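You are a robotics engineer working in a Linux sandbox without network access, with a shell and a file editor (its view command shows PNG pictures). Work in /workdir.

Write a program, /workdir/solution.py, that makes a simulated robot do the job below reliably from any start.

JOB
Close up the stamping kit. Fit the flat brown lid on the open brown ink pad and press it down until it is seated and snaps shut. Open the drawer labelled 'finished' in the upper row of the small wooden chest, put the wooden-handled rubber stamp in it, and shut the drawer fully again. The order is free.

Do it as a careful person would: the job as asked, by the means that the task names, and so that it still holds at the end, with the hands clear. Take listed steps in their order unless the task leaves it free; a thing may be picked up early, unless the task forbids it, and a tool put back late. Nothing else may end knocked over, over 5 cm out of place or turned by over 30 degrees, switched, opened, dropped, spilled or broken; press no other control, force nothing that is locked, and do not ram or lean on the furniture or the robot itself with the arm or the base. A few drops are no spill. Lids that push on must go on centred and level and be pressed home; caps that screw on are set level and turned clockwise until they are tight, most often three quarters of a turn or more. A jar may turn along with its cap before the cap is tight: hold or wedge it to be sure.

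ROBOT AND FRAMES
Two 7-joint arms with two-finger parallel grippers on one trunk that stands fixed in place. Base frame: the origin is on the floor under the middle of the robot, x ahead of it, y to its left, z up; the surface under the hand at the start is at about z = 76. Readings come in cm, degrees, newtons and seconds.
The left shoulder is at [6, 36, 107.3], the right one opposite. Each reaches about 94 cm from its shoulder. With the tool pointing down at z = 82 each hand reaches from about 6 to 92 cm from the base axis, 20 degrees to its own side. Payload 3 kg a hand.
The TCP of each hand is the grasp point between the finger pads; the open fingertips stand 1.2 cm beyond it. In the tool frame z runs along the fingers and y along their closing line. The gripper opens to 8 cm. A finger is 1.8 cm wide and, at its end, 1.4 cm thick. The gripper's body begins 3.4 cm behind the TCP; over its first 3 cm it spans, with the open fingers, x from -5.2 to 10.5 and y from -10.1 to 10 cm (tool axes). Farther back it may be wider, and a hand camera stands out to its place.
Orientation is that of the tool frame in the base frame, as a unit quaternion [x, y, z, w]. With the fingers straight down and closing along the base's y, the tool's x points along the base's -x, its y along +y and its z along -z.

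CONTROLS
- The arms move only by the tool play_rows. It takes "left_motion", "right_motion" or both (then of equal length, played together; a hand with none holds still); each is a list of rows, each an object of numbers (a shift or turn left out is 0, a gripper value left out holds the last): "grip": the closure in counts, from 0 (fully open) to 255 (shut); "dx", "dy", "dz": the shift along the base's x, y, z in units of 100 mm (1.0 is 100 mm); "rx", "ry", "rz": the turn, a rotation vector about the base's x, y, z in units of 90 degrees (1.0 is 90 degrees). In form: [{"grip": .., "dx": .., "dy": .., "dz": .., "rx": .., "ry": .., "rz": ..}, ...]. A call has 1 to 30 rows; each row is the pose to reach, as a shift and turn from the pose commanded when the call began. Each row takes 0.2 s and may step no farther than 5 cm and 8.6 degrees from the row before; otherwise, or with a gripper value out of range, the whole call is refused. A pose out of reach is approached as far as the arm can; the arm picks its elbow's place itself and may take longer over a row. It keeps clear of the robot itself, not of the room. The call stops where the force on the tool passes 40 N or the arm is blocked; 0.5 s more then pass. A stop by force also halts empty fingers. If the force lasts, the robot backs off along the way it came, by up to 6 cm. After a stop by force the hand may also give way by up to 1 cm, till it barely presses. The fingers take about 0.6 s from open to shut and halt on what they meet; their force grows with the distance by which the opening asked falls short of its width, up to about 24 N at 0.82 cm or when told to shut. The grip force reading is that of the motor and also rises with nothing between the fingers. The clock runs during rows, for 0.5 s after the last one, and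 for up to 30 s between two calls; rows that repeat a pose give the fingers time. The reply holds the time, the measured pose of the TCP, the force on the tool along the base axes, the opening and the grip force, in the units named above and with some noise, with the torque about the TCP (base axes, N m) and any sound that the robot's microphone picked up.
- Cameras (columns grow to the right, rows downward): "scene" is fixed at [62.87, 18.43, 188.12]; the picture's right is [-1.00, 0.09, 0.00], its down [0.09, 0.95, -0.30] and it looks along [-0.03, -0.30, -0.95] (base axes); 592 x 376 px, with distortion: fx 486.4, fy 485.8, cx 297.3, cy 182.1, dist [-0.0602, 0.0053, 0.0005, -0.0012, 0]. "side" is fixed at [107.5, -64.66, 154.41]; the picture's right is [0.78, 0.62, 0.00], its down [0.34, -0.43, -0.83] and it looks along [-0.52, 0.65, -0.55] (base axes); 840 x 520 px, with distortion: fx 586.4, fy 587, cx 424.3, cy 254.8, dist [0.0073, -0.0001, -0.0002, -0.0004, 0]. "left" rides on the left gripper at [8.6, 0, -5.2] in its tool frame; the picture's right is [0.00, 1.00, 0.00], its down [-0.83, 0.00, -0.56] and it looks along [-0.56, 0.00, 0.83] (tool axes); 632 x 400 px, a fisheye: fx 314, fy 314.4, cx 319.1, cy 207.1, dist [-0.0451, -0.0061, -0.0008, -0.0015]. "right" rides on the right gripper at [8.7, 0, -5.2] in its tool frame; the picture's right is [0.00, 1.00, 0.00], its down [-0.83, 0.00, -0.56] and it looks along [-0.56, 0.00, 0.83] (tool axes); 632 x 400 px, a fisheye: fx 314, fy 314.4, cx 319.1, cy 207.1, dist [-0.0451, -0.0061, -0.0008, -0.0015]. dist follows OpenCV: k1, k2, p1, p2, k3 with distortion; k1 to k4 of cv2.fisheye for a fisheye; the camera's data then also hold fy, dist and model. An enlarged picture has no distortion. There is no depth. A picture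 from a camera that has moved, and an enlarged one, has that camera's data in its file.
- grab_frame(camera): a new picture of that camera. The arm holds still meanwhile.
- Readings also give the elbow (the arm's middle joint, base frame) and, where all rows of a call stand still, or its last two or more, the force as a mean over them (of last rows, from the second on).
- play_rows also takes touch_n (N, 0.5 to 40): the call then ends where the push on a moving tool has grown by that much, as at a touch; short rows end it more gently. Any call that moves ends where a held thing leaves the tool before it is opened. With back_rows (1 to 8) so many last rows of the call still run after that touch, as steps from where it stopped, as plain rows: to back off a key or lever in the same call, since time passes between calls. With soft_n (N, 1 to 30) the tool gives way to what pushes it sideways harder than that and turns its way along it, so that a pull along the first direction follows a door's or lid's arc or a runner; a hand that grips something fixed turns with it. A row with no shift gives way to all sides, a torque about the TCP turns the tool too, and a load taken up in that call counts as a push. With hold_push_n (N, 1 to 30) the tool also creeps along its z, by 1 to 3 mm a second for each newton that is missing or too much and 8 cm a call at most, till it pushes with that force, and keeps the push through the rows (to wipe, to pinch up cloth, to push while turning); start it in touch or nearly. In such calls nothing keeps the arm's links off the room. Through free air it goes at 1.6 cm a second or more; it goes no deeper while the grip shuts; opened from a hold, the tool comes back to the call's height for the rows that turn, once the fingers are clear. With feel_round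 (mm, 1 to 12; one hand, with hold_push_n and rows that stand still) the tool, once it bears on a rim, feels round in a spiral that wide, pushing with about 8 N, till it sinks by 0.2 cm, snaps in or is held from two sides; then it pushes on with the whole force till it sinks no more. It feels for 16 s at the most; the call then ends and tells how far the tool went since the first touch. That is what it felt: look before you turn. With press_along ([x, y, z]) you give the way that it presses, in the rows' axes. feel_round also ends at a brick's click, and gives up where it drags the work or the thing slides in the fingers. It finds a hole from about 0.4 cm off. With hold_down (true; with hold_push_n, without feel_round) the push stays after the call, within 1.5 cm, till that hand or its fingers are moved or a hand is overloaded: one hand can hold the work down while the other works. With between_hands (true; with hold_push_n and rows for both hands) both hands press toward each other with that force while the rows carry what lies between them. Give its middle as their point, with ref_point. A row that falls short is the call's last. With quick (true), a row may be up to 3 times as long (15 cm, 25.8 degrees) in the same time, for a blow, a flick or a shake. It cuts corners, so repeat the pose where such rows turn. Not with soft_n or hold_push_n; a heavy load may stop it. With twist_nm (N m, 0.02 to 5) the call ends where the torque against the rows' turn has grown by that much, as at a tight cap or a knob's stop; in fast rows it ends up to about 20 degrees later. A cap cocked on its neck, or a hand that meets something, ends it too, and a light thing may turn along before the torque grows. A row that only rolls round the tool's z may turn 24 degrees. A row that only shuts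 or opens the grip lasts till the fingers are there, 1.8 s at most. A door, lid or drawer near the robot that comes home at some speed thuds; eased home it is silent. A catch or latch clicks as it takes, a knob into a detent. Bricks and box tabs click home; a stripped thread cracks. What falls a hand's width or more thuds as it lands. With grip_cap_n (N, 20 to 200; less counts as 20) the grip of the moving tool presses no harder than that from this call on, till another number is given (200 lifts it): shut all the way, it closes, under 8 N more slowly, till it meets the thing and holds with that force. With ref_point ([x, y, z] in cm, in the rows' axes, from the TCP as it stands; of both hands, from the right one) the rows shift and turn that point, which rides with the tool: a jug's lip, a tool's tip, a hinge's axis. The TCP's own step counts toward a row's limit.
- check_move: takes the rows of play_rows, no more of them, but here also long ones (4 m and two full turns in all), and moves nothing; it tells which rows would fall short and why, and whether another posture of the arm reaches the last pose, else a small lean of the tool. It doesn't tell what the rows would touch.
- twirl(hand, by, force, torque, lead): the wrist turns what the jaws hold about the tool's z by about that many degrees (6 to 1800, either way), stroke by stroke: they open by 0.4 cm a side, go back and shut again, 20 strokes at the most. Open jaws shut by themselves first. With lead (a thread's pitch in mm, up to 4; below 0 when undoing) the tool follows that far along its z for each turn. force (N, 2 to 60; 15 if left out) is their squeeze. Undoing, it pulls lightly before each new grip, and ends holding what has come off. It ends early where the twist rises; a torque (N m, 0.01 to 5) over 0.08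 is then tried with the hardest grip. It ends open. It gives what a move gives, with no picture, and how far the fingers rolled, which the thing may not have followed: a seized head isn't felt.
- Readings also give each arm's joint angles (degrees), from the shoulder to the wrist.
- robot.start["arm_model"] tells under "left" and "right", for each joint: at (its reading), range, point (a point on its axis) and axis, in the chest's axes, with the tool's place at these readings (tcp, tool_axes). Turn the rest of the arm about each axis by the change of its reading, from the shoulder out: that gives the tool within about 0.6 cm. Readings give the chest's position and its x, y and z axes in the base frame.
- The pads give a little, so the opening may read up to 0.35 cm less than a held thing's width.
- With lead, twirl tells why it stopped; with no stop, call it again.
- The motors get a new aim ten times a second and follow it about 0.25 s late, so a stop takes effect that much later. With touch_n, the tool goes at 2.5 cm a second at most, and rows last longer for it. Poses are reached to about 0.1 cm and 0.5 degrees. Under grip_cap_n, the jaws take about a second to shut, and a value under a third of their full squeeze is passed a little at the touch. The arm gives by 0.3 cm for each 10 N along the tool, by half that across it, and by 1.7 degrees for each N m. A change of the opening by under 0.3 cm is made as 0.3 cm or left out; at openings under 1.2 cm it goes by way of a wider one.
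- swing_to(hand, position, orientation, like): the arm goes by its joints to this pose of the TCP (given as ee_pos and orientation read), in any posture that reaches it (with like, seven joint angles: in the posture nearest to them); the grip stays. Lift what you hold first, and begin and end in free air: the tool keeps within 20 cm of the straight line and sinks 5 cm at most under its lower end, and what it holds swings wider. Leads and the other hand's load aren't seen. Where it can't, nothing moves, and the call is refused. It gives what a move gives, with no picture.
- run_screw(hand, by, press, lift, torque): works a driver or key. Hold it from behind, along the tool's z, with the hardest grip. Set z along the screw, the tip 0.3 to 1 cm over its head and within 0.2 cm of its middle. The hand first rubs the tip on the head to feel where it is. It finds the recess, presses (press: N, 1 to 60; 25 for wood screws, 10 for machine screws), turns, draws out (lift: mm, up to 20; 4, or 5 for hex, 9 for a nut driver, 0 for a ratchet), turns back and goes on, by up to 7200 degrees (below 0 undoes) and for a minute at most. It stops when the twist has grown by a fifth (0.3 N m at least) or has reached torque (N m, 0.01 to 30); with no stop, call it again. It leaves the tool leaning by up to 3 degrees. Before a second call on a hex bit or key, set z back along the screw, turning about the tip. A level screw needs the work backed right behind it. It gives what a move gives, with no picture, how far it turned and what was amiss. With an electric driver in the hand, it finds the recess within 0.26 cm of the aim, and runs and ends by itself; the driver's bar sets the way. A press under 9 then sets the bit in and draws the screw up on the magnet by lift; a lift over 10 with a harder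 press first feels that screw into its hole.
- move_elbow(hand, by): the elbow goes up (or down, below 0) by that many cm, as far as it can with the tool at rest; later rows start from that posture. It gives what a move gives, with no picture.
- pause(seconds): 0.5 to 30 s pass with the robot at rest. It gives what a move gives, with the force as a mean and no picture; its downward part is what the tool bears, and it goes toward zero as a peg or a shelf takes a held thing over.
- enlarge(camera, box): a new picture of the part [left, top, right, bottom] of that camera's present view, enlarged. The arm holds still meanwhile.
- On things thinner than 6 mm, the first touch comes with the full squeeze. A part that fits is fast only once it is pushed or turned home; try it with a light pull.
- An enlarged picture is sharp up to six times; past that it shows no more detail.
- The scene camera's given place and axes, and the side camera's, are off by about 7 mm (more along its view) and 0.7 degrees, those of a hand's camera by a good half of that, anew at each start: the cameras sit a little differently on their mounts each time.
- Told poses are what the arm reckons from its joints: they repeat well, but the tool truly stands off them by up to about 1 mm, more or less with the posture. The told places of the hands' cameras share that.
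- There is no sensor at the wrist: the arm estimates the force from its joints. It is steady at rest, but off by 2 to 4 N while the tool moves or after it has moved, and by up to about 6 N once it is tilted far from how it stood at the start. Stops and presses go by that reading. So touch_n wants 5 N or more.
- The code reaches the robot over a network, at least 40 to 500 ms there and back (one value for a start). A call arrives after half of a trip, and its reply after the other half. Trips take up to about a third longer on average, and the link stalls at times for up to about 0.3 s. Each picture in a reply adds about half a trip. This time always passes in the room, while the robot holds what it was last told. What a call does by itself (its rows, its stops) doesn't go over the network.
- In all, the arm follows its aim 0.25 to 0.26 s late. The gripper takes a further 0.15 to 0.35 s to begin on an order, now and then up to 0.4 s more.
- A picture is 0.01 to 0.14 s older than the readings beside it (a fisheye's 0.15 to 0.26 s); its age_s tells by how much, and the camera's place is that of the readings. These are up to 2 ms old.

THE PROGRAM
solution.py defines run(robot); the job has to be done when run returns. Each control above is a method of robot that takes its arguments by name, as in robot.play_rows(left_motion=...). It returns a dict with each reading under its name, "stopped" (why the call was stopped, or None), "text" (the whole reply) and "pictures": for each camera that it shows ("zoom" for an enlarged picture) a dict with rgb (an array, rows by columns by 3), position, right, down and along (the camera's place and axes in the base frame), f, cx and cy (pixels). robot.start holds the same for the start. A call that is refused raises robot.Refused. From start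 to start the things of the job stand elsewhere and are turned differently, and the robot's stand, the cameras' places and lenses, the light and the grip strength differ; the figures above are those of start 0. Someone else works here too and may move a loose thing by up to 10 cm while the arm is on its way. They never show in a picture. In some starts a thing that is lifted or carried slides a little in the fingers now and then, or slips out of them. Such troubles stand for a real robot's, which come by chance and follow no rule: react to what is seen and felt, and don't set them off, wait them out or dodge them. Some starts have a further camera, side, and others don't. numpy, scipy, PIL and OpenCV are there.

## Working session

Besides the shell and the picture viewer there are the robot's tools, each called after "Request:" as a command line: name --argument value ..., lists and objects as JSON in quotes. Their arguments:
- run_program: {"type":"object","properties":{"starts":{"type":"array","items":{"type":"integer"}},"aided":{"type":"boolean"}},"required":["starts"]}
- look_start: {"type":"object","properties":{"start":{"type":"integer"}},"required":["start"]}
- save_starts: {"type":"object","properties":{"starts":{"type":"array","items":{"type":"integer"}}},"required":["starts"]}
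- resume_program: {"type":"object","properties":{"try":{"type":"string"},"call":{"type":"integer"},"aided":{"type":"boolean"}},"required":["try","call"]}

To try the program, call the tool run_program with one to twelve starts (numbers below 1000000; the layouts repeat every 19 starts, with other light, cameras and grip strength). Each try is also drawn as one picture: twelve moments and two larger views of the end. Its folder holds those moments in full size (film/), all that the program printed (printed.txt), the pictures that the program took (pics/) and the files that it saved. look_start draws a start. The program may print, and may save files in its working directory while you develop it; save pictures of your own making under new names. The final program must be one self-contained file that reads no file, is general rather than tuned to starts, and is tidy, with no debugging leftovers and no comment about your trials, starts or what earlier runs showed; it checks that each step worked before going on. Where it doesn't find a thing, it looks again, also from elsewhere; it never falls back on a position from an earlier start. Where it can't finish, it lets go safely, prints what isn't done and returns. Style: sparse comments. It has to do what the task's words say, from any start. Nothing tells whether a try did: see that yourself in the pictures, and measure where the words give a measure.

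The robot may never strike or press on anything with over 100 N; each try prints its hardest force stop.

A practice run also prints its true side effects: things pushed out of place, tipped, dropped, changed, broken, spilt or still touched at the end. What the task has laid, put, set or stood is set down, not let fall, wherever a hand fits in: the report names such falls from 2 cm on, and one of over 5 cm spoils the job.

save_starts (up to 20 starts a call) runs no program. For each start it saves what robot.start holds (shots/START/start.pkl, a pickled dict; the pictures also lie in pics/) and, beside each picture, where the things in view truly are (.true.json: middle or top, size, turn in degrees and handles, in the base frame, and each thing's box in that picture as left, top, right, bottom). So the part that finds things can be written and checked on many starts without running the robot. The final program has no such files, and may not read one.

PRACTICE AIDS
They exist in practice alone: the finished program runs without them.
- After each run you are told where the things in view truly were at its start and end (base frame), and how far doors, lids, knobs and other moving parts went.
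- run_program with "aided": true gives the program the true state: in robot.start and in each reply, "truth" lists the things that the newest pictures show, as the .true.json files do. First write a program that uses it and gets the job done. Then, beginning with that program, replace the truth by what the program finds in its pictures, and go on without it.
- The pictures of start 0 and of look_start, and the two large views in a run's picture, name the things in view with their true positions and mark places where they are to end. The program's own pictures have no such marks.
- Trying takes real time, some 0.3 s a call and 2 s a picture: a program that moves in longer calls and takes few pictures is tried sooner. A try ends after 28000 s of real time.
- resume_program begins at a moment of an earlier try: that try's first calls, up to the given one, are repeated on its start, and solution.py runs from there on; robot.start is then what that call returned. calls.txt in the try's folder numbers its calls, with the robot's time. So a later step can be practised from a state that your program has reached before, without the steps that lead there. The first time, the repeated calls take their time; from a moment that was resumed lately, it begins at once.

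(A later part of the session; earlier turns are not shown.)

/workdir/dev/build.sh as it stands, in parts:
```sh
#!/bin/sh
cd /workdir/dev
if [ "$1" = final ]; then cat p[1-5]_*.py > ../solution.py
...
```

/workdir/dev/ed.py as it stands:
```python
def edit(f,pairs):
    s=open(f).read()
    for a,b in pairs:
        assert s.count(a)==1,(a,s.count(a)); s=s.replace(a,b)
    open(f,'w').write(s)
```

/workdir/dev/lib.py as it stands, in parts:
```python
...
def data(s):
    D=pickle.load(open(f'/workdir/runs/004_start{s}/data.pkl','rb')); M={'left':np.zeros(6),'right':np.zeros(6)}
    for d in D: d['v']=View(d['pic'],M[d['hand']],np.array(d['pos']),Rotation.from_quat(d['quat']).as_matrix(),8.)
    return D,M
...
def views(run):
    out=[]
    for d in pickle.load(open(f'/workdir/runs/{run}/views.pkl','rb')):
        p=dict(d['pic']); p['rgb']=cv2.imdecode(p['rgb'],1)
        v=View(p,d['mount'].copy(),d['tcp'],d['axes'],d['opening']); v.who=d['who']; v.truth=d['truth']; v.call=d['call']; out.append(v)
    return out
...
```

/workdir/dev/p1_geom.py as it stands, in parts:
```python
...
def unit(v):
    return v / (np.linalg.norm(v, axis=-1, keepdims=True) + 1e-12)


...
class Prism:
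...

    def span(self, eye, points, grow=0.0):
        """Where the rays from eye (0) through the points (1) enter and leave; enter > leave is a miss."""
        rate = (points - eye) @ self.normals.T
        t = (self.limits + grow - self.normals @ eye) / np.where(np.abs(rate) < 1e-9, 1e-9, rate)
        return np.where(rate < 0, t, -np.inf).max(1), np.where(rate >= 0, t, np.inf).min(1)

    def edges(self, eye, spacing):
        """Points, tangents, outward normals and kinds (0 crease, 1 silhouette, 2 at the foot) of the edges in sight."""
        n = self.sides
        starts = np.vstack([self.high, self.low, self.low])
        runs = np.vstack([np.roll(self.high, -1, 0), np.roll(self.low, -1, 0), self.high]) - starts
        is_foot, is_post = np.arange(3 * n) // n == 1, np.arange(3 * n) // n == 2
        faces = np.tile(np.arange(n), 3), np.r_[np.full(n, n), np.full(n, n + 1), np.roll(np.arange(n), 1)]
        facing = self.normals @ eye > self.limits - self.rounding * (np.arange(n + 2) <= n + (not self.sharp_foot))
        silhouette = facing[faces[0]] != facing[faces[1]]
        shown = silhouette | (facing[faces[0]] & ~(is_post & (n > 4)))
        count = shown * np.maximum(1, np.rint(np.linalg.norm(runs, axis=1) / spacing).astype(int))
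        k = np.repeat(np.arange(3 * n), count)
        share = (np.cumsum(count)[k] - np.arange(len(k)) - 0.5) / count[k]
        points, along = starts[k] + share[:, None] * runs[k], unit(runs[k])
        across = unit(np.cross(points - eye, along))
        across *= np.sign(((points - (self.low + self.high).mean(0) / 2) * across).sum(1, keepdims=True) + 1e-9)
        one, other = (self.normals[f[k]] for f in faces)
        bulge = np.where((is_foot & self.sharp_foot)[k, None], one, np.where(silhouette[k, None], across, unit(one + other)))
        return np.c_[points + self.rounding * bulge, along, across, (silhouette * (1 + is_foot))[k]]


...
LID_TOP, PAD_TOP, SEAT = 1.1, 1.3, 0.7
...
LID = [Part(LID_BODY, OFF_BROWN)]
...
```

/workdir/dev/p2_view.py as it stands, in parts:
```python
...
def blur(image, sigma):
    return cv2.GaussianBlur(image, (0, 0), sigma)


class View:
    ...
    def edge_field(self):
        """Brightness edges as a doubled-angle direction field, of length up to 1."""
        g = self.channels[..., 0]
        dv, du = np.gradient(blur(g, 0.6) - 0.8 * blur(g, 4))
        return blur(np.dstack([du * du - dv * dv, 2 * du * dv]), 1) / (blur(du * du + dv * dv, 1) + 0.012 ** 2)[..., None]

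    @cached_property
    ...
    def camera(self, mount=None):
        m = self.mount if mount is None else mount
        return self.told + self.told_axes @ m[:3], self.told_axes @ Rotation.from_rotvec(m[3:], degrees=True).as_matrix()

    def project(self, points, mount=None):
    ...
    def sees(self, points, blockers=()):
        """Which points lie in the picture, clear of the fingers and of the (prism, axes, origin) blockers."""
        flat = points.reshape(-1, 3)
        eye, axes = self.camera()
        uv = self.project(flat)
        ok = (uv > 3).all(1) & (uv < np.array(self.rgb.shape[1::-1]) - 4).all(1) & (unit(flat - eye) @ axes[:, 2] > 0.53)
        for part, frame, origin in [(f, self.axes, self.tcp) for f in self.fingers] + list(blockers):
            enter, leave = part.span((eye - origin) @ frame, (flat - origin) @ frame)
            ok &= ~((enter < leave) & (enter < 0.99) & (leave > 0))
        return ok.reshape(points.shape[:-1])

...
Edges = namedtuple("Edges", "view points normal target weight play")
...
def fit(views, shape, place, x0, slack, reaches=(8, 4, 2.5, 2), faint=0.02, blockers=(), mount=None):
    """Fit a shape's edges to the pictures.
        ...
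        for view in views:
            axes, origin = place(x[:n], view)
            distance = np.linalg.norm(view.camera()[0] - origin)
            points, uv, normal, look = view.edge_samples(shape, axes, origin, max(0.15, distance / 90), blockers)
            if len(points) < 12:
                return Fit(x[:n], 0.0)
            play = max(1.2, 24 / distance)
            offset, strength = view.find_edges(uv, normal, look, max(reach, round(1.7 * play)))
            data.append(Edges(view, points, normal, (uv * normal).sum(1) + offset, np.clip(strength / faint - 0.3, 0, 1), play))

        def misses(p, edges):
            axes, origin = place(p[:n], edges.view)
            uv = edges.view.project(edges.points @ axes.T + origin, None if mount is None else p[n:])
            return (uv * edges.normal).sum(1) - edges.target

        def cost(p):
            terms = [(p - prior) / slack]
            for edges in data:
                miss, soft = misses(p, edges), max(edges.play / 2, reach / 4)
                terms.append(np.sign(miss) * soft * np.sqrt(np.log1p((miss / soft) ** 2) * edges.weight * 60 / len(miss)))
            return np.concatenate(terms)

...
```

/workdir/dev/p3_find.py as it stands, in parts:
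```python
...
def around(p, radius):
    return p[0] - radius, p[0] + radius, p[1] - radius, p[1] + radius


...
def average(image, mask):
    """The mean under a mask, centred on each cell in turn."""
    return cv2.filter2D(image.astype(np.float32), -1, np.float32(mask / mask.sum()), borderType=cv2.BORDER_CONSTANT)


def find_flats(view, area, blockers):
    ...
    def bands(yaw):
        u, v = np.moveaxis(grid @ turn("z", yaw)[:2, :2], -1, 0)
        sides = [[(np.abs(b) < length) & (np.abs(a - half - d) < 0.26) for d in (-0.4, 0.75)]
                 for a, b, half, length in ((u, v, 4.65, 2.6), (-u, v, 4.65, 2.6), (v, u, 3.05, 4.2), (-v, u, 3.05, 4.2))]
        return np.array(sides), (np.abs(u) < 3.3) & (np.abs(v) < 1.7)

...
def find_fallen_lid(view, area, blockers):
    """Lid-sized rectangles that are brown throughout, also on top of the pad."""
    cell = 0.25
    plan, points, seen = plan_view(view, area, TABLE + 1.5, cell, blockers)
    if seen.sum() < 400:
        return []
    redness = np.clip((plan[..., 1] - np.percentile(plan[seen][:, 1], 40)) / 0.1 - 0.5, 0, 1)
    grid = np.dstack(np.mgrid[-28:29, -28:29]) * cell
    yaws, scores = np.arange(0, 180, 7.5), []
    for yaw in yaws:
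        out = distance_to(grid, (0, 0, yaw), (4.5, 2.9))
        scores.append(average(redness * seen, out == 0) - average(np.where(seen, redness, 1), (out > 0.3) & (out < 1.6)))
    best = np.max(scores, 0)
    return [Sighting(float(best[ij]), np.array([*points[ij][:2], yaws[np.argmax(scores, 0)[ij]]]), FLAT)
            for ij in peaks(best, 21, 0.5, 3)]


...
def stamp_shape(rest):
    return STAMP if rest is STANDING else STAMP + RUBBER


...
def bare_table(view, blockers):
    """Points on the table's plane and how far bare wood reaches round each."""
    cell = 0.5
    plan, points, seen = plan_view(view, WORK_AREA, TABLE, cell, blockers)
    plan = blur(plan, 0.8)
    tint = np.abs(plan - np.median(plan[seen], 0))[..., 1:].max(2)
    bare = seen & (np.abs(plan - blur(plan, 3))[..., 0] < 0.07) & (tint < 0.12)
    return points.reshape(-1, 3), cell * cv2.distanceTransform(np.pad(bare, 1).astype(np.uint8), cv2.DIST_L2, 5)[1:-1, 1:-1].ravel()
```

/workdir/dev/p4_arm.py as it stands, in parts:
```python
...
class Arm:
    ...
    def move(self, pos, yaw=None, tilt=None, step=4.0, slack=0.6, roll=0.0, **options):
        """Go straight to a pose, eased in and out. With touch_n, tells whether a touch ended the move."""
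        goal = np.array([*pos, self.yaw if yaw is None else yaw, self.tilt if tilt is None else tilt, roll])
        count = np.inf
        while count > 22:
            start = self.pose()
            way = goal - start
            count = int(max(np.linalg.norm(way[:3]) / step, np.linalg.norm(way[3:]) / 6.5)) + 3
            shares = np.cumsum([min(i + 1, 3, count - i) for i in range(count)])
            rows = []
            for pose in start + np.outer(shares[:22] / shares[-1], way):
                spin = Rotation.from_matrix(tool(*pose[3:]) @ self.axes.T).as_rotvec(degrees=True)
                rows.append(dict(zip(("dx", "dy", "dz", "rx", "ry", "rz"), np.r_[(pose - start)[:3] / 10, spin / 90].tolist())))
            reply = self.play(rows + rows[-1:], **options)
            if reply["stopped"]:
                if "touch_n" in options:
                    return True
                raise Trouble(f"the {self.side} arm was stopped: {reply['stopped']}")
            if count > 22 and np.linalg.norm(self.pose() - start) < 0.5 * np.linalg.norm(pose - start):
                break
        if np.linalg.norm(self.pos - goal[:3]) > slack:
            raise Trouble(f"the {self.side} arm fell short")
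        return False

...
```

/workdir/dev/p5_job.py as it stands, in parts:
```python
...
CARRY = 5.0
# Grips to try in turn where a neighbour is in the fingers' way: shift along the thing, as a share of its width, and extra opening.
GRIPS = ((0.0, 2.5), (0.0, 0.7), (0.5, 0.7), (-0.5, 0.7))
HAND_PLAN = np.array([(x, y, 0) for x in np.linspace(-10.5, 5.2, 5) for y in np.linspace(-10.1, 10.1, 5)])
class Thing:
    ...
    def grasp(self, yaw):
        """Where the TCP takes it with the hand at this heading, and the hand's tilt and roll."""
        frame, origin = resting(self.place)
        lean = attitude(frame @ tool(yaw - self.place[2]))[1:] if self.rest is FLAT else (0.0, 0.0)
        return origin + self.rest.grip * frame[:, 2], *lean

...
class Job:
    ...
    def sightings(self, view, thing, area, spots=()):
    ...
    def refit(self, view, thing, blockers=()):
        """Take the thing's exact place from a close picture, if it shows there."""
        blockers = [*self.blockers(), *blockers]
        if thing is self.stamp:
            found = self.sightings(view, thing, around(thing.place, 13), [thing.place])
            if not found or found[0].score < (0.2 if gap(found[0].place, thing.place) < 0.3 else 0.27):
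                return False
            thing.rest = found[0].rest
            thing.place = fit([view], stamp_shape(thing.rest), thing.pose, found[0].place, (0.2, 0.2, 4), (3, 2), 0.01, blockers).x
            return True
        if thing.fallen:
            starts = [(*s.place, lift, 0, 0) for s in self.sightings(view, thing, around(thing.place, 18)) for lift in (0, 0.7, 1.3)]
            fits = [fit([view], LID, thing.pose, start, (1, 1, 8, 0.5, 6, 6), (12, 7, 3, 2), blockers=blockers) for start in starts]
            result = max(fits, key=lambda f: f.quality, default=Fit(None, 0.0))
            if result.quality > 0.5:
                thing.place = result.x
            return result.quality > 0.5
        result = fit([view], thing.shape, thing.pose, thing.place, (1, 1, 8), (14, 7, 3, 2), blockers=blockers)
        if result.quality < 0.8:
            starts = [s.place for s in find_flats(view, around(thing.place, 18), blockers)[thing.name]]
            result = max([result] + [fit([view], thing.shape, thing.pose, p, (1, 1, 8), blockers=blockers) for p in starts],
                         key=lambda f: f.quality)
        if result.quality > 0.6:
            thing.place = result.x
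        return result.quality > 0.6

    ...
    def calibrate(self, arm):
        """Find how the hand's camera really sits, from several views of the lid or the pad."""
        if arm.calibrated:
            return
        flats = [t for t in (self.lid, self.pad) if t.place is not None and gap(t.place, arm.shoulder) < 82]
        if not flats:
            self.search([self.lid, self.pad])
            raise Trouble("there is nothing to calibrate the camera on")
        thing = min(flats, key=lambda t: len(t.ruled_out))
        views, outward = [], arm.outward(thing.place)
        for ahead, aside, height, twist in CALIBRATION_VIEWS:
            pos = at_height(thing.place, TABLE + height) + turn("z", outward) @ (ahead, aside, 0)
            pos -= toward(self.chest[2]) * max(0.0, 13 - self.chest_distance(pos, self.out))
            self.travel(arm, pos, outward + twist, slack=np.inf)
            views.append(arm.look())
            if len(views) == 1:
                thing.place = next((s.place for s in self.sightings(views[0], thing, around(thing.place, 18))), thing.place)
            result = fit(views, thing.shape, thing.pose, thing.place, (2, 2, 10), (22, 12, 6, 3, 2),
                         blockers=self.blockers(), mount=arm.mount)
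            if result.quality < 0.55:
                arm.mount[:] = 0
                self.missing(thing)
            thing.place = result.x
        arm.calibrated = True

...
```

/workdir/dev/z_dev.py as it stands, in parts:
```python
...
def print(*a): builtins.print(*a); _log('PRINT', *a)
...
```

```bash
cd /workdir; cat -n dev/p5*.py | sed 's/^ *//' | cut -c1-140 | tail -n +251; cat dev/ed.py; cat dev/z_dev.py
```

```text
251	        """See how far the drawer's label stands out from those of the other columns."""
252	        view = self.view_chest()
253	        others = [label(c, z) for c in COLUMNS if c != self.column for z in KNOB_Z]
254	        chest = fit([view], others, lambda x, _: resting(x), self.chest, (0.3, 0.3, 0.5), (8, 3, 2))
255	        if chest.quality > 0.6:
256	            self.chest = chest.x
257	
258	        def pose(x, _):
259	            return turn("z", self.chest[2]), self.chest_point(-x[0], 0, 0)
260	
261	        best = max((fit([view], [label(self.column)], pose, [out], [1.0], (8, 3, 2)) for out in np.arange(0, 12.5)),
262	                   key=lambda f: f.quality)
263	        if best.quality < 0.6:
264	            raise Trouble("the drawer's label does not show")
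265	        self.out = max(0.0, float(best.x[0]))
266	
267	    # ---- handling
268	
269	    def pick(self, arm, thing):
270	        yaw = self.inspect(arm, thing)
271	        width, rest = thing.rest.width, thing.rest
272	        shift, room = GRIPS[thing.bumps % len(GRIPS)]
273	        arm.jaws(min(width + room, 7.4))
274	        arm.move(thing.grasp(yaw)[0] + 2.8 * UP, yaw, 0.0, 2.0)
275	        if not self.refit(arm.look(), thing) or thing.rest is not rest or gap(arm.pos, thing.grasp(yaw)[0]) > 0.7:
276	            raise Trouble(f"the {thing.name} is no longer between the fingers")
277	        grasp, tilt, roll = thing.grasp(yaw)
278	        if thing.fallen:
279	            axes = tool(yaw, tilt, roll)
280	            grasp = grasp + shift * (width if rest is FLAT else 1.5) * axes[:, 0]
281	            arm.move(grasp - 2.5 * axes[:, 2], yaw, tilt, roll=roll)
282	        if arm.move(grasp, yaw, tilt, 0.4, roll=roll, touch_n=7) and arm.pos[2] > grasp[2] + (0.65 if thing.fallen else 0.4):
283	            thing.fallen, thing.bumps = True, thing.bumps + 1
284	            raise Trouble(f"the fingers met something beside the {thing.name}")
285	        arm.jaws(0)
286	        if abs(arm.opening - width) > 0.45:
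287	            raise Trouble(f"the fingers missed the {thing.name}")
288	        arm.load, thing.bumps = thing, 0
289	        arm.move(grasp + CARRY * UP, yaw, 0.0, 1.5)
290	
291	    def set_down(self, arm, spot, level):
292	        """Lower the load until it stands on that level, and let go."""
293	        thing = arm.load
294	        stand = at_height(spot, level + thing.rest.grip)
295	        touched = arm.move(stand + 0.8 * UP, step=0.5, touch_n=8) or arm.move(stand - 2.0 * UP, step=0.15, touch_n=6)
296	        if not touched or arm.pos[2] > stand[2] + (1.5 if thing.rest is STANDING else 3.0):
297	            raise Trouble(f"the {thing.name} found no footing")
298	        arm.release(1.2)
299	        arm.move(arm.pos + 8 * UP, step=2.0)
300	
301	    def put_back(self, arm, place):
302	        thing = arm.load
303	        yaw = self.grip_yaw(arm, thing, place, self.out)
304	        self.travel(arm, at_height(place, TABLE + thing.rest.grip + CARRY), arm.yaw if yaw is None else yaw)
305	        arm.move(at_height(place, TABLE + thing.rest.grip + 3), step=2.0)
306	        self.set_down(arm, place, TABLE)
307	        thing.place = np.array([*place[:2], arm.yaw])
308	
309	    def free_spot(self, thing):
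310	        """A bare place near the chest that both hands reach, clear of the open drawer."""
311	        middle = self.chest_point(-24, (self.column or 0) - 8, 0)
312	        points, room = bare_table(self.overlook(*middle[:2], 32), self.blockers())
313	        order = np.argsort(np.linalg.norm(points - middle, axis=1))
314	        for point in points[order[room[order] > 5.9]]:
315	            if all(arm.reaches(point) for arm in self.arms) and self.chest_distance(point, PULL) > 13:
316	                return np.array([*point[:2], self.chest[2]])
317	        raise Trouble(f"there is no free place for the {thing.name}")
318	
319	    def bring_near(self, arm, thing):
320	        spot = self.free_spot(thing)
321	        self.pick(arm, thing)
322	        self.put_back(arm, spot)
323	
324	    def slide_drawer(self, out):
325	        """Move the drawer by its knob to stand out that far; the open fingertips push it home."""
326	        arm, yaw, tilt = self.left, self.chest[2] - 180, -55.0
327	        back = -tool(yaw, tilt)[:, 2]
328	
329	        def knob(out):
330	            return self.chest_point(-out - 0.1, self.column, KNOB_Z[0])
331	
332	        self.travel(arm, knob(self.out / 2) + 15 * back + 12 * UP, yaw)
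333	        arm.jaws(5.0)
334	        arm.move(knob(self.out) + 9 * back, yaw, tilt)
335	        arm.move(knob(self.out) + 3 * back, yaw, tilt)
336	        try:
337	            if arm.move(knob(self.out), yaw, tilt, 0.5, touch_n=10):
338	                raise Trouble("the fingers met something beside the knob")
339	            arm.jaws(0)
340	            if not 1.3 < arm.opening < 2.4:
341	                raise Trouble("the fingers missed the knob")
342	            self.out = PULL
343	            if not arm.move(knob(max(out, 0.8)), yaw, tilt, 0.5, touch_n=14) and out == 0:
344	                arm.move(knob(0.1), yaw, tilt, 0.12, touch_n=14)
345	                arm.jaws(5.0)
346	                arm.move(knob(-0.7), yaw, tilt, 0.08, slack=np.inf, touch_n=8)
347	        finally:
348	            arm.jaws(5.0)
349	            arm.move(arm.pos + 9 * back, slack=np.inf)
350	            arm.move(arm.pos + 12 * UP, yaw, 0.0, slack=np.inf)
351	            self.measure_drawer()
352	        if abs(self.out - out) > (0.25 if out == 0 else 0.6):
353	            raise Trouble(f"the drawer stands out by {self.out:.1f} cm")
354	
355	    def in_drawer(self, depth, height=0.0):
356	        return self.chest_point(depth - self.out, self.column, DRAWER_FLOOR + height)
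357	
358	    def stamp_in_drawer(self):
359	        self.travel(self.left, self.in_drawer(7.2, 16), self.chest[2], slack=np.inf)
360	        return floor_edges(self.left.look(), self.in_drawer(0), turn("z", self.chest[2])) > 0.1
361	
362	    def stow_stamp(self):
363	        self.read_chest()
364	        stamp, arm = self.stamp, self.left
365	        if stamp.fallen and self.out > PULL - 0.6 and self.stamp_in_drawer():
366	            return
367	        try:
368	            fetcher = self.arm_for(stamp, arm)
369	        except Trouble:
370	            self.shut_drawer()
371	            raise
372	        if fetcher is not arm or self.grip_yaw(arm, stamp, stamp.place, PULL) is None:
373	            if self.grip_yaw(fetcher, stamp, stamp.place, self.out) is None:
374	                self.shut_drawer()
375	            self.bring_near(fetcher, stamp)
376	        if self.out < PULL - 0.6:
377	            self.slide_drawer(PULL)
378	        self.pick(arm, stamp)
379	        spot = self.in_drawer(7.2 if stamp.rest is STANDING else 7.9)
380	        self.travel(arm, at_height(spot, TABLE + CHEST_TOP + 2.5 + stamp.rest.grip), self.chest[2])
381	        self.set_down(arm, spot, spot[2])
382	        stamp.place = None
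383	        if not self.stamp_in_drawer():
384	            stamp.fallen = True
385	            raise Trouble("the stamp does not show in the drawer")
386	
387	    def shut_drawer(self):
388	        if self.out > 0.25:
389	            self.slide_drawer(0)
390	
391	    def line_up(self, arm):
392	        """See the pad and the held lid in one picture; gives the lid's offset, twist and pitch in the hand."""
393	        def in_hand(x, view):
394	            frame = view.axes @ DOWN
395	            return frame @ turn("YZ", x[4], x[3]), view.tcp + frame @ x[:3]
396	
397	        for _ in range(3):
398	            before = self.pad.place
399	            yaw = nearest(before[2], arm.outward(before))
400	            self.travel(arm, at_height(before, TABLE + FLAT.grip + CARRY) + 3.6 * toward(yaw), yaw, slack=np.inf)
401	            view = arm.look()
402	            grip = fit([view], HELD_LID, in_hand, (0, 0, -FLAT.grip, 0, 0), (1, 0.1, 0.4, 1, 6), (24, 12, 6, 3, 2))
403	            if grip.quality < 0.5:
404	                raise Trouble("the lid sits askew in the fingers")
405	            cover = (Prism(9.8, 6.6, -0.3, LID_TOP + 0.3), *in_hand(grip.x, view))
406	            if not self.refit(view, self.pad, [cover]):
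407	                break
408	            if gap(before, self.pad.place) < 1:
409	                return grip.x
410	        self.pad.place = None
411	        raise Trouble("the pad does not show under the lid")
412	
413	    def press_on(self, arm, grip):
414	        """Lower the lid onto the pad and press; tells whether it snapped shut."""
415	        yaw, tilt = nearest(self.pad.place[2] - grip[3], arm.yaw), grip[4]
416	        seated = at_height(self.pad.place, TABLE + SEAT) - tool(yaw, tilt) @ DOWN @ grip[:3]
417	        self.travel(arm, at_height(seated, arm.pos[2]), yaw, tilt)
418	        arm.heard = ""
419	        arm.move(seated + 1.8 * UP, yaw, tilt, 2.0)
420	        arm.move(seated + 1.3 * UP, yaw, tilt)
421	        if arm.move(seated - 0.55 * UP, yaw, tilt, 0.12, touch_n=6):
422	            for push in (12, 19, 26, 30):
423	                arm.play([{"dz": 0.0}] * 8, hold_push_n=push)
424	                if "snap" in arm.heard or (push > 15 and arm.pos[2] > seated[2] + 0.7):
425	                    break
426	        if "snap" in arm.heard:
427	            arm.play([{"dz": 0.004 * max(arm.force[2], 0.0)}] * 2)
428	            return True
429	        arm.move(seated + 3 * UP, step=1.0, slack=np.inf)
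430	        return False
431	
432	    def close_pad(self):
433	        if self.chest is None:
434	            self.survey()
435	        arm = self.arm_for(self.pad, self.left, spare=6)
436	        fetcher = self.arm_for(self.lid, arm)
437	        if self.lid.fallen or fetcher is not arm:
438	            self.bring_near(fetcher, self.lid)
439	            self.lid.fallen = False
440	        self.inspect(arm, self.pad)
441	        self.pick(arm, self.lid)
442	        if not any(self.press_on(arm, self.line_up(arm)) for _ in range(2)):
443	            raise Trouble("the lid did not snap shut")
444	        arm.release(1.0)
445	        arm.move(arm.pos + 9 * UP, step=2.0)
446	        result = fit([arm.look()], LID, self.lid.pose, (*self.pad.place, SEAT), (1, 1, 8, 0.5), (14, 7, 3, 2))
447	        if result.quality < 0.5 or abs(result.x[3] - SEAT) > 0.4:
448	            raise Trouble("the lid does not show on the pad")
449	
450	    def let_go(self):
451	        """Put down what a hand holds and leave it open and raised."""
452	        for arm in self.arms:
453	            with suppress(Trouble):
454	                if arm.load:
455	                    arm.move(arm.pos + 3 * UP, slack=np.inf)
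456	                    self.put_back(arm, arm.load.place)
457	            if arm.load:
458	                arm.move(at_height(arm.pos, TABLE), step=0.5, slack=np.inf, touch_n=8)
459	                arm.load.lose(np.array([*arm.pos[:2], arm.yaw]))
460	                arm.release(1.2)
461	            arm.jaws(7.0)
462	            if arm.pos[2] < TABLE + 9:
463	                arm.move(arm.pos + 8 * UP, slack=np.inf)
464	
465	
466	def run(robot):
467	    job = Job(robot)
468	    steps = (("putting the stamp in the drawer", job.stow_stamp), ("shutting the drawer", job.shut_drawer),
469	             ("closing the ink pad", job.close_pad), ("parking", lambda: [job.park(arm) for arm in job.arms]))
470	    for name, step in steps:
471	        for _ in range(8):
472	            try:
473	                step()
474	                break
475	            except (Trouble, robot.Refused) as trouble:
476	                print(f"{name}: {trouble}")
477	                try:
478	                    job.let_go()
479	                except (Trouble, robot.Refused) as worse:
480	                    print(f"letting go: {worse}")
481	        else:
482	            print(f"NOT DONE: {name}")
def edit(f,pairs):
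    s=open(f).read()
    for a,b in pairs:
        assert s.count(a)==1,(a,s.count(a)); s=s.replace(a,b)
    open(f,'w').write(s)


# ======== DEV ONLY
import builtins, pickle, sys, time as _time, traceback
_L = open('log.txt', 'w'); _VIEWS = []; _T = {}; _n = [0]
np.set_printoptions(precision=2, suppress=True, linewidth=200)
def _log(*a): builtins.print(*a, file=_L, flush=True)
def print(*a): builtins.print(*a); _log('PRINT', *a)
def _who():
    f = sys._getframe(2); out = []
    while f and len(out) < 2:
        if f.f_code.co_name not in ('play', 'move', 'go_over', '_play', '<genexpr>', '<listcomp>', 'w', 'run', 'look'): out.append(f.f_code.co_name)
        f = f.f_back
    return '<'.join(out)
class _R:
    def __init__(s, r): s.r = r; s.start = r.start; s.Refused = r.Refused
    def __getattr__(s, k):
        def w(**kw):
            L = getattr(s.r, k)(**kw); _n[0] += 1
            for t in L.get('truth', []): _T[t['name']] = t
            if k in ('play_rows', 'move_elbow'):
                h = kw.get('hand') or ('left' if 'left_motion' in kw else 'right')
                R = Rotation.from_quat(L[h + '_orientation']).as_matrix()
                _log(f"#{_n[0]} t{L['clock']:.0f} {_who()} {h[0]}", np.array(L[h + '_ee_pos']), 'yaw %.1f' % (heading(R[:, 1]) - 90), 'z', R[:2, 2], 'F', np.array(L[h + '_ft_force']), 'op', L[h + '_opening'], L[h + '_grip_force'],
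                     'q', np.round(L[h + '_joint angles']).astype(int).tolist(), {a: b for a, b in kw.items() if 'motion' not in a} or '', (L['stopped'] or '').replace('the force on the tool changed by as much as was asked; the commanded pose now lies on the row\'s line, as far along as the tool got','TOUCH').replace('stopped in ',''), L.get('heard', ''))
            else: _log(f"#{_n[0]} {k} {_who()} view {len(_VIEWS)}")
            return L
        return w
_init = View.__init__
def _vinit(s, picture, mount, tcp, axes, opening):
    _init(s, picture, mount, tcp, axes, opening)
    _VIEWS.append(dict(pic={**picture, 'rgb': cv2.imencode('.png', picture['rgb'])[1]}, mount=mount.copy(), tcp=tcp, axes=axes, opening=opening, who=_who(), truth=dict(_T), call=_n[0]))
View.__init__ = _vinit
def _wrap(name, show):
    g = globals()[name]
    def w(*a, **k):
        t = _time.time(); r = g(*a, **k); s = show(r, a, k)
        if s: _log('     ', name, _who(), s, '%.1fs' % (_time.time() - t))
        return r
    globals()[name] = w
_S = lambda ss: ' '.join(f'{s.score:.2f}{s.place}w{s.rest.width}' for s in ss) or 'none'
_wrap('fit', lambda r, a, k: None if len(a[3]) == 1 and r.quality < .6 else f'{r.x} q {r.quality:.2f}' + (f' mount {k["mount"]}' if 'mount' in k else ''))
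_wrap('find_flats', lambda r, a, k: f"lid {_S(r['lid'])} pad {_S(r['pad'])}")
_wrap('find_fallen_lid', lambda r, a, k: _S(r))
_wrap('find_stamps', lambda r, a, k: _S(r[:4]))
_wrap('find_chest', lambda r, a, k: _S([r]))
_wrap('word_match', lambda r, a, k: f'{r:.2f}')
_wrap('floor_edges', lambda r, a, k: f'{r:.2f}')
_run = run
def run(robot):
    try: _run(_R(robot))
    except Exception: print(traceback.format_exc()[-900:])
    finally:
        for n in ('ink pad lid', 'dye ink pad', 'rubber stamp'): _log('TRUE', n, {k: v for k, v in _T.get(n, {}).items() if k in ('centre', 'yaw', 'tilt', 'foot_top_z')})
        pickle.dump(_VIEWS, open('views.pkl', 'wb'))
```

```bash
cd /workdir/dev; cp ../solution.py ../tmp/solution_before_tidy.py; grep -n "span(" p*.py; cat > /tmp/e1.py <<'EOF'
import sys; sys.path.insert(0,'/workdir/dev')
from ed import edit
edit('p1_geom.py',[
("def span(self, eye, points, grow=0.0):","def span(self, eye, points):"),
("(self.limits + grow - self.normals @ eye)","(self.limits - self.normals @ eye)"),
("""        bulge = np.where((is_foot & self.sharp_foot)[k, None], one, np.where(silhouette[k, None], across, unit(one + other)))
""","""        bulge = np.where(silhouette[k, None], across, unit(one + other))
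        bulge = np.where((is_foot & self.sharp_foot)[k, None], one, bulge)
"""),
])
edit('p2_view.py',[
("""        return blur(np.dstack([du * du - dv * dv, 2 * du * dv]), 1) / (blur(du * du + dv * dv, 1) + 0.012 ** 2)[..., None]
""","""        energy = blur(du * du + dv * dv, 1) + 0.012 ** 2
        return blur(np.dstack([du * du - dv * dv, 2 * du * dv]), 1) / energy[..., None]
"""),
("""        return self.told + self.told_axes @ m[:3], self.told_axes @ Rotation.from_rotvec(m[3:], degrees=True).as_matrix()
""","""        twist = Rotation.from_rotvec(m[3:], degrees=True).as_matrix()
        return self.told + self.told_axes @ m[:3], self.told_axes @ twist
"""),
("""        ok = (uv > 3).all(1) & (uv < np.array(self.rgb.shape[1::-1]) - 4).all(1) & (unit(flat - eye) @ axes[:, 2] > 0.53)
""","""        ok = (uv > 3).all(1) & (uv < np.array(self.rgb.shape[1::-1]) - 4).all(1)
        ok &= unit(flat - eye) @ axes[:, 2] > 0.53
"""),
("""            data.append(Edges(view, points, normal, (uv * normal).sum(1) + offset, np.clip(strength / faint - 0.3, 0, 1), play))
""","""            weight = np.clip(strength / faint - 0.3, 0, 1)
            data.append(Edges(view, points, normal, (uv * normal).sum(1) + offset, weight, play))
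"""),
("""                terms.append(np.sign(miss) * soft * np.sqrt(np.log1p((miss / soft) ** 2) * edges.weight * 60 / len(miss)))
""","""                loss = np.log1p((miss / soft) ** 2) * edges.weight * 60 / len(miss)
                terms.append(np.sign(miss) * soft * np.sqrt(loss))
"""),
])
edit('p3_find.py',[
("""        sides = [[(np.abs(b) < length) & (np.abs(a - half - d) < 0.26) for d in (-0.4, 0.75)]
                 for a, b, half, length in ((u, v, 4.65, 2.6), (-u, v, 4.65, 2.6), (v, u, 3.05, 4.2), (-v, u, 3.05, 4.2))]
""","""        walls = (u, v, 4.65, 2.6), (-u, v, 4.65, 2.6), (v, u, 3.05, 4.2), (-v, u, 3.05, 4.2)
        sides = [[(np.abs(b) < length) & (np.abs(a - half - d) < 0.26) for d in (-0.4, 0.75)]
                 for a, b, half, length in walls]
"""),
("""        scores.append(average(redness * seen, out == 0) - average(np.where(seen, redness, 1), (out > 0.3) & (out < 1.6)))
""","""        border = (out > 0.3) & (out < 1.6)
        scores.append(average(redness * seen, out == 0) - average(np.where(seen, redness, 1), border))
"""),
("""    return points.reshape(-1, 3), cell * cv2.distanceTransform(np.pad(bare, 1).astype(np.uint8), cv2.DIST_L2, 5)[1:-1, 1:-1].ravel()
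""","""    room = cv2.distanceTransform(np.pad(bare, 1).astype(np.uint8), cv2.DIST_L2, 5)[1:-1, 1:-1]
    return points.reshape(-1, 3), cell * room.ravel()
"""),
])
edit('p4_arm.py',[
("""                rows.append(dict(zip(("dx", "dy", "dz", "rx", "ry", "rz"), np.r_[(pose - start)[:3] / 10, spin / 90].tolist())))
""","""                row = np.r_[(pose - start)[:3] / 10, spin / 90]
                rows.append(dict(zip(("dx", "dy", "dz", "rx", "ry", "rz"), row.tolist())))
"""),
])
edit('p5_job.py',[
("# Grips to try in turn where a neighbour is in the fingers' way: shift along the thing, as a share of its width, and extra opening.\n",
 "# Grips to try in turn where a neighbour is in the fingers' way: shift along the thing (in widths) and extra opening.\n"),
("""            thing.place = fit([view], stamp_shape(thing.rest), thing.pose, found[0].place, (0.2, 0.2, 4), (3, 2), 0.01, blockers).x
""","""            shape = stamp_shape(thing.rest)
            thing.place = fit([view], shape, thing.pose, found[0].place, (0.2, 0.2, 4), (3, 2), 0.01, blockers).x
"""),
("""            starts = [(*s.place, lift, 0, 0) for s in self.sightings(view, thing, around(thing.place, 18)) for lift in (0, 0.7, 1.3)]
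            fits = [fit([view], LID, thing.pose, start, (1, 1, 8, 0.5, 6, 6), (12, 7, 3, 2), blockers=blockers) for start in starts]
""","""            starts = [(*s.place, lift, 0, 0) for s in self.sightings(view, thing, around(thing.place, 18))
                      for lift in (0, SEAT, PAD_TOP)]
            fits = [fit([view], LID, thing.pose, start, (1, 1, 8, 0.5, 6, 6), (12, 7, 3, 2), blockers=blockers)
                    for start in starts]
"""),
("""            result = max([result] + [fit([view], thing.shape, thing.pose, p, (1, 1, 8), blockers=blockers) for p in starts],
                         key=lambda f: f.quality)
""","""            fits = [fit([view], thing.shape, thing.pose, start, (1, 1, 8), blockers=blockers) for start in starts]
            result = max([result, *fits], key=lambda f: f.quality)
"""),
("""                thing.place = next((s.place for s in self.sightings(views[0], thing, around(thing.place, 18))), thing.place)
""","""                found = self.sightings(views[0], thing, around(thing.place, 18))
                thing.place = found[0].place if found else thing.place
"""),
("""        if arm.move(grasp, yaw, tilt, 0.4, roll=roll, touch_n=7) and arm.pos[2] > grasp[2] + (0.65 if thing.fallen else 0.4):
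""","""        touched = arm.move(grasp, yaw, tilt, 0.4, roll=roll, touch_n=7)
        if touched and arm.pos[2] > grasp[2] + (0.65 if thing.fallen else 0.4):
"""),
])
EOF
python3 /tmp/e1.py && ./build.sh final && awk 'length>120{print FILENAME": "FNR": "length}' ../solution.py; python3 -m pyflakes ../solution.py 2>&1 | head; grep -n -i -E "debug|trial|start [0-9]|truth|open\(|pickle|TODO" ../solution.py; cd ..; python3 -c "import solution; print('ok')"
```

```text
p1_geom.py:86:    def span(self, eye, points, grow=0.0):
p1_geom.py:129:                enter, leave = other.prism.span(eye, e[:, :3])
p2_view.py:61:            enter, leave = part.span((eye - origin) @ frame, (flat - origin) @ frame)
1107 ../solution.py
python3.13: No module named pyflakes
ok
```

Request:
run_program --starts '[200,201,202,203,204,205,206,207,208,209]' --aided false

```text
start 200: the program ran to its end; ended at 260 s after 100 calls; force stops 0; side effects: none; picture: runs/020_start200/film.png
truly, at the start (base frame, cm): dye ink pad middle [44.5, -12.5, 76.6], turned 26.0 degrees; finished drawer middle [85.1, 13.7, 89.1], slid to 0.0 (shut 0.0, open 12.0); rubber stamp middle [52.8, 0.7, 78.9], turned -120.0 degrees
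truly, at the end (base frame, cm): dye ink pad middle [44.5, -12.6, 76.6], turned 26.0 degrees; finished drawer middle [85.1, 13.7, 89.1], slid to -0.0 (shut 0.0, open 12.0); rubber stamp middle [84.3, 13.8, 90.1], turned -90.0 degrees
truly, parts that move: finished drawer slides from 0 (shut) to 120 (open) mm: 0 at the start, 0 to 117 on the way, -0 at the end; circles drawer slides from 0 (shut) to 120 (open) mm: 0 at the start, 0 to 0 on the way, 0 at the end; magnets drawer slides from 0 (shut) to 120 (open) mm: 0 at the start, 0 to 0.2 on the way, 0.2 at the end; domes drawer slides from 0 (shut) to 120 (open) mm: 0 at the start, 0 to 0 on the way, 0 at the end; rings drawer slides from 0 (shut) to 120 (open) mm: 0 at the start, 0 to 0 on the way, 0 at the end; caps drawer slides from 0 (shut) to 120 (open) mm: 0 at the start, 0 to 0 on the way, 0 at the end

start 201: the program ran to its end; ended at 220 s after 102 calls; force stops 0; side effects: none; picture: runs/020_start201/film.png
truly, at the start (base frame, cm): dye ink pad middle [36.0, 1.6, 76.6], turned 167.0 degrees; finished drawer middle [80.1, 8.7, 89.1], slid to 0.0 (shut 0.0, open 12.0); rubber stamp middle [39.9, -14.6, 78.9], turned -1.0 degrees; finished drawer tray top [81.4, 8.7, 87.1], turned -90.0 degrees; circles drawer middle [80.1, 21.5, 89.1], slid to 0.0 (shut 0.0, open 12.0)
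truly, at the end (base frame, cm): dye ink pad middle [36.1, 1.8, 76.6], turned 167.0 degrees; finished drawer middle [80.1, 8.7, 89.1], slid to -0.0 (shut 0.0, open 12.0); rubber stamp middle [79.4, 8.8, 90.1], turned 90.0 degrees
truly, parts that move: finished drawer slides from 0 (shut) to 120 (open) mm: 0 at the start, 0 to 116.4 on the way, -0 at the end; circles drawer slides from 0 (shut) to 120 (open) mm: 0 at the start, 0 to 0 on the way, 0 at the end; rings drawer slides from 0 (shut) to 120 (open) mm: 0 at the start, 0 to 0 on the way, 0 at the end; magnets drawer slides from 0 (shut) to 120 (open) mm: 0 at the start, 0 to 0.1 on the way, 0.1 at the end; domes drawer slides from 0 (shut) to 120 (open) mm: 0 at the start, 0 to 0 on the way, 0 at the end; caps drawer slides from 0 (shut) to 120 (open) mm: 0 at the start, 0 to 0 on the way, 0 at the end

start 202: the program ran to its end; ended at 332 s after 140 calls; force stops 0; side effects: none; picture: runs/020_start202/film.png
truly, at the start (base frame, cm): dye ink pad middle [54.8, -8.1, 76.6], turned -79.0 degrees; finished drawer middle [85.1, 3.7, 89.1], slid to 0.0 (shut 0.0, open 12.0); rubber stamp middle [56.5, -38.0, 78.9], turned 39.0 degrees
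truly, at the end (base frame, cm): dye ink pad middle [54.8, -8.1, 76.6], turned -79.0 degrees; finished drawer middle [85.2, 3.6, 89.1], slid to -0.0 (shut 0.0, open 12.0); rubber stamp middle [84.3, 3.5, 90.1], turned 90.0 degrees
truly, parts that move: finished drawer slides from 0 (shut) to 120 (open) mm: 0 at the start, 0 to 116.6 on the way, -0 at the end; circles drawer slides from 0 (shut) to 120 (open) mm: 0 at the start, 0 to 0 on the way, 0 at the end; rings drawer slides from 0 (shut) to 120 (open) mm: 0 at the start, 0 to 0.5 on the way, 0.5 at the end; magnets drawer slides from 0 (shut) to 120 (open) mm: 0 at the start, 0 to 0 on the way, 0 at the end; domes drawer slides from 0 (shut) to 120 (open) mm: 0 at the start, 0 to 0 on the way, 0 at the end; caps drawer slides from 0 (shut) to 120 (open) mm: 0 at the start, 0 to 0.3 on the way, 0.3 at the end; punch lever turns from 0 (shut) to 14 (open) degrees: -0 at the start, -0 to -0 on the way, -0 at the end
putting the stamp in the drawer: the stamp is no longer between the fingers

start 203: the program ran to its end; ended at 228 s after 100 calls; force stops 0; side effects: none; picture: runs/020_start203/film.png
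truly, at the start (base frame, cm): dye ink pad middle [46.1, 6.3, 76.6], turned 170.0 degrees; finished drawer middle [85.1, 8.7, 89.1], slid to 0.0 (shut 0.0, open 12.0); rubber stamp middle [53.2, -20.5, 78.9], turned -171.0 degrees
truly, at the end (base frame, cm): dye ink pad middle [46.1, 6.3, 76.6], turned 170.0 degrees; finished drawer middle [85.1, 8.7, 89.1], slid to -0.0 (shut 0.0, open 12.0); rubber stamp middle [84.1, 8.8, 90.1], turned -89.0 degrees
truly, parts that move: finished drawer slides from 0 (shut) to 120 (open) mm: 0 at the start, 0 to 117.1 on the way, -0 at the end; circles drawer slides from 0 (shut) to 120 (open) mm: 0 at the start, 0 to 0 on the way, 0 at the end; magnets drawer slides from 0 (shut) to 120 (open) mm: 0 at the start, 0 to 0.1 on the way, 0.1 at the end; domes drawer slides from 0 (shut) to 120 (open) mm: 0 at the start, 0 to 0 on the way, 0 at the end; rings drawer slides from 0 (shut) to 120 (open) mm: 0 at the start, 0 to 0 on the way, 0 at the end; caps drawer slides from 0 (shut) to 120 (open) mm: 0 at the start, 0 to 0 on the way, 0 at the end

start 204: the program ran to its end; ended at 310 s after 137 calls; force stops 0; side effects: none; picture: runs/020_start204/film.png
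truly, at the start (base frame, cm): dye ink pad middle [41.2, -20.8, 76.6], turned -115.0 degrees; finished drawer middle [85.1, 3.7, 89.1], slid to 0.0 (shut 0.0, open 12.0); rubber stamp middle [50.6, -25.4, 78.9], turned 141.0 degrees
truly, at the end (base frame, cm): dye ink pad middle [41.3, -20.8, 76.6], turned -116.0 degrees; finished drawer middle [85.1, 3.7, 89.1], slid to -0.0 (shut 0.0, open 12.0); rubber stamp middle [84.2, 3.6, 90.1], turned -85.0 degrees
truly, parts that move: finished drawer slides from 0 (shut) to 120 (open) mm: 0 at the start, 0 to 117.5 on the way, -0 at the end; circles drawer slides from 0 (shut) to 120 (open) mm: 0 at the start, 0 to 0 on the way, 0 at the end; rings drawer slides from 0 (shut) to 120 (open) mm: 0 at the start, 0 to 0 on the way, 0 at the end; magnets drawer slides from 0 (shut) to 120 (open) mm: 0 at the start, 0 to 0 on the way, 0 at the end; domes drawer slides from 0 (shut) to 120 (open) mm: 0 at the start, 0 to 0 on the way, 0 at the end; caps drawer slides from 0 (shut) to 120 (open) mm: 0 at the start, 0 to 0.1 on the way, 0.1 at the end
closing the ink pad: the lid slipped out of the fingers

start 205: the program ran to its end; ended at 264 s after 133 calls; force stops 0; side effects: none; picture: runs/020_start205/film.png
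truly, at the start (base frame, cm): dye ink pad middle [47.1, -8.1, 76.6], turned 26.0 degrees; finished drawer middle [80.1, 3.7, 89.1], slid to 0.0 (shut 0.0, open 12.0); rubber stamp middle [46.9, -21.1, 78.9], turned -87.0 degrees; circles drawer middle [80.1, 16.5, 89.1], slid to 0.0 (shut 0.0, open 12.0); rings drawer middle [80.1, 29.3, 89.1], slid to 0.0 (shut 0.0, open 12.0)
truly, at the end (base frame, cm): dye ink pad middle [47.2, -8.1, 76.6], turned 26.0 degrees; finished drawer middle [80.2, 3.6, 89.1], slid to -0.0 (shut 0.0, open 12.0); rubber stamp middle [79.4, 3.5, 90.1], turned -90.0 degrees
truly, parts that move: finished drawer slides from 0 (shut) to 120 (open) mm: 0 at the start, 0 to 117.8 on the way, -0 at the end; circles drawer slides from 0 (shut) to 120 (open) mm: 0 at the start, 0 to 0 on the way, 0 at the end; rings drawer slides from 0 (shut) to 120 (open) mm: 0 at the start, 0 to 0.3 on the way, 0.3 at the end; magnets drawer slides from 0 (shut) to 120 (open) mm: 0 at the start, 0 to 0 on the way, 0 at the end; domes drawer slides from 0 (shut) to 120 (open) mm: 0 at the start, 0 to 0 on the way, 0 at the end; caps drawer slides from 0 (shut) to 120 (open) mm: 0 at the start, 0 to 0.3 on the way, 0.3 at the end
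closing the ink pad: the lid slipped out of the fingers

start 206: the program ran to its end; ended at 269 s after 131 calls; force stops 0; side effects: none; picture: runs/020_start206/film.png
truly, at the start (base frame, cm): dye ink pad middle [45.7, -23.7, 76.6], turned -177.0 degrees; finished drawer middle [85.1, 8.7, 89.1], slid to 0.0 (shut 0.0, open 12.0); rubber stamp middle [60.1, -36.7, 78.9], turned 75.0 degrees; finished drawer tray top [86.4, 8.7, 87.1], turned -90.0 degrees
truly, at the end (base frame, cm): dye ink pad middle [45.7, -23.6, 76.6], turned -177.0 degrees; finished drawer middle [85.1, 8.7, 89.1], slid to -0.0 (shut 0.0, open 12.0); rubber stamp middle [84.2, 8.6, 90.1], turned 90.0 degrees; finished drawer tray top [86.4, 8.7, 87.1], turned -90.0 degrees
truly, parts that move: finished drawer slides from 0 (shut) to 120 (open) mm: 0 at the start, 0 to 117 on the way, -0 at the end; circles drawer slides from 0 (shut) to 120 (open) mm: 0 at the start, 0 to 0 on the way, 0 at the end; magnets drawer slides from 0 (shut) to 120 (open) mm: 0 at the start, 0 to 0 on the way, 0 at the end; domes drawer slides from 0 (shut) to 120 (open) mm: 0 at the start, 0 to 0 on the way, 0 at the end; rings drawer slides from 0 (shut) to 120 (open) mm: 0 at the start, 0 to 0.1 on the way, 0.1 at the end; caps drawer slides from 0 (shut) to 120 (open) mm: 0 at the start, 0 to 0 on the way, 0 at the end; punch lever turns from 0 (shut) to 14 (open) degrees: -0 at the start, -0 to -0 on the way, -0 at the end; lighter safety switch slides from 0 (shut) to 5 (open) mm: 0 at the start, 0 to 0 on the way, 0 at the end

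start 207: the program ran to its end; ended at 302 s after 131 calls; force stops 0; side effects: none; picture: runs/020_start207/film.png
truly, at the start (base frame, cm): dye ink pad middle [50.5, -6.4, 76.6], turned -54.0 degrees; finished drawer middle [85.1, 3.7, 89.1], slid to 0.0 (shut 0.0, open 12.0); rubber stamp middle [49.6, -32.6, 78.9], turned -89.0 degrees
truly, at the end (base frame, cm): dye ink pad middle [50.5, -6.4, 76.6], turned -54.0 degrees; finished drawer middle [85.2, 3.7, 89.1], slid to -0.0 (shut 0.0, open 12.0); rubber stamp middle [84.3, 3.6, 90.1], turned -85.0 degrees
truly, parts that move: finished drawer slides from 0 (shut) to 120 (open) mm: 0 at the start, 0 to 116.7 on the way, -0 at the end; circles drawer slides from 0 (shut) to 120 (open) mm: 0 at the start, 0 to 0 on the way, 0 at the end; rings drawer slides from 0 (shut) to 120 (open) mm: 0 at the start, 0 to 0.3 on the way, 0.3 at the end; magnets drawer slides from 0 (shut) to 120 (open) mm: 0 at the start, 0 to 0 on the way, 0 at the end; domes drawer slides from 0 (shut) to 120 (open) mm: 0 at the start, 0 to 0 on the way, 0 at the end; caps drawer slides from 0 (shut) to 120 (open) mm: 0 at the start, 0 to 0.2 on the way, 0.2 at the end

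start 208: the program ran to its end; ended at 286 s after 129 calls; force stops 0; side effects: none; picture: runs/020_start208/film.png
truly, at the start (base frame, cm): dye ink pad middle [56.1, 7.7, 76.6], turned -110.0 degrees; finished drawer middle [90.1, 3.7, 89.1], slid to 0.0 (shut 0.0, open 12.0); rubber stamp middle [50.3, -36.9, 78.9], turned -145.0 degrees
truly, at the end (base frame, cm): dye ink pad middle [56.1, 7.6, 76.6], turned -110.0 degrees; finished drawer middle [90.1, 3.7, 89.1], slid to -0.0 (shut 0.0, open 12.0); rubber stamp middle [89.3, 3.6, 90.1], turned -90.0 degrees
truly, parts that move: finished drawer slides from 0 (shut) to 120 (open) mm: 0 at the start, 0 to 117.4 on the way, -0 at the end; magnets drawer slides from 0 (shut) to 120 (open) mm: 0 at the start, 0 to 0 on the way, 0 at the end; circles drawer slides from 0 (shut) to 120 (open) mm: 0 at the start, 0 to 0 on the way, 0 at the end; domes drawer slides from 0 (shut) to 120 (open) mm: 0 at the start, 0 to 0 on the way, 0 at the end; rings drawer slides from 0 (shut) to 120 (open) mm: 0 at the start, 0 to 0.1 on the way, 0.1 at the end; caps drawer slides from 0 (shut) to 120 (open) mm: 0 at the start, 0 to 0.1 on the way, 0.1 at the end

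start 209: the program ran to its end; ended at 272 s after 129 calls; force stops 0; side effects: none; picture: runs/020_start209/film.png
truly, at the start (base frame, cm): dye ink pad middle [50.0, -25.1, 76.6], turned 4.0 degrees; finished drawer middle [90.1, 3.7, 89.1], slid to 0.0 (shut 0.0, open 12.0); rubber stamp middle [50.4, -34.9, 78.9], turned 161.0 degrees; finished drawer tray top [91.4, 3.7, 87.1], turned -90.0 degrees
truly, at the end (base frame, cm): dye ink pad middle [49.9, -25.1, 76.6], turned 4.0 degrees; finished drawer middle [90.1, 3.8, 89.1], slid to -0.0 (shut 0.0, open 12.0); rubber stamp middle [89.2, 3.9, 90.1], turned 90.0 degrees
truly, parts that move: finished drawer slides from 0 (shut) to 120 (open) mm: 0 at the start, 0 to 116.3 on the way, -0 at the end; magnets drawer slides from 0 (shut) to 120 (open) mm: 0 at the start, 0 to 0.1 on the way, 0.1 at the end; circles drawer slides from 0 (shut) to 120 (open) mm: 0 at the start, 0 to 0 on the way, 0 at the end; domes drawer slides from 0 (shut) to 120 (open) mm: 0 at the start, 0 to 0 on the way, 0 at the end; rings drawer slides from 0 (shut) to 120 (open) mm: 0 at the start, 0 to 0 on the way, 0 at the end; caps drawer slides from 0 (shut) to 120 (open) mm: 0 at the start, 0 to 0 on the way, 0 at the end
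```

```bash
cd /workdir; ls runs/020_start204 runs/020_start204/film; ls runs/020_start204/pics | tail -5; tail -12 runs/020_start204/calls.txt | cut -c1-250; for d in runs/020_*; do echo $d $(grep -c -i snap $d/calls.txt); done
```

```text
runs/020_start204:
calls.txt
film
film.png
pics
printed.txt
solution.py

runs/020_start204/film:
00_0s.png
01_21s.png
02_44s.png
03_64s.png
04_84s.png
05_103s.png
06_131s.png
07_156s.png
08_188s.png
09_220s.png
10_262s.png
11_310s.png
149_left.png
155_left.json
155_left.png
165_left.json
165_left.png
126 286.8 s play_rows
127 288.2 s play_rows
128 292.1 s play_rows
129 294.4 s play_rows
130 295.4 s play_rows
131 296.9 s play_rows
132 299.2 s play_rows
133 299.4 s grab_frame
134 301.6 s play_rows
135 302.8 s move_elbow
136 308.1 s play_rows
137 309.6 s play_rows
runs/020_start200 0
runs/020_start201 0
runs/020_start202 0
runs/020_start203 0
runs/020_start204 0
runs/020_start205 0
runs/020_start206 0
runs/020_start207 0
runs/020_start208 0
runs/020_start209 0
```

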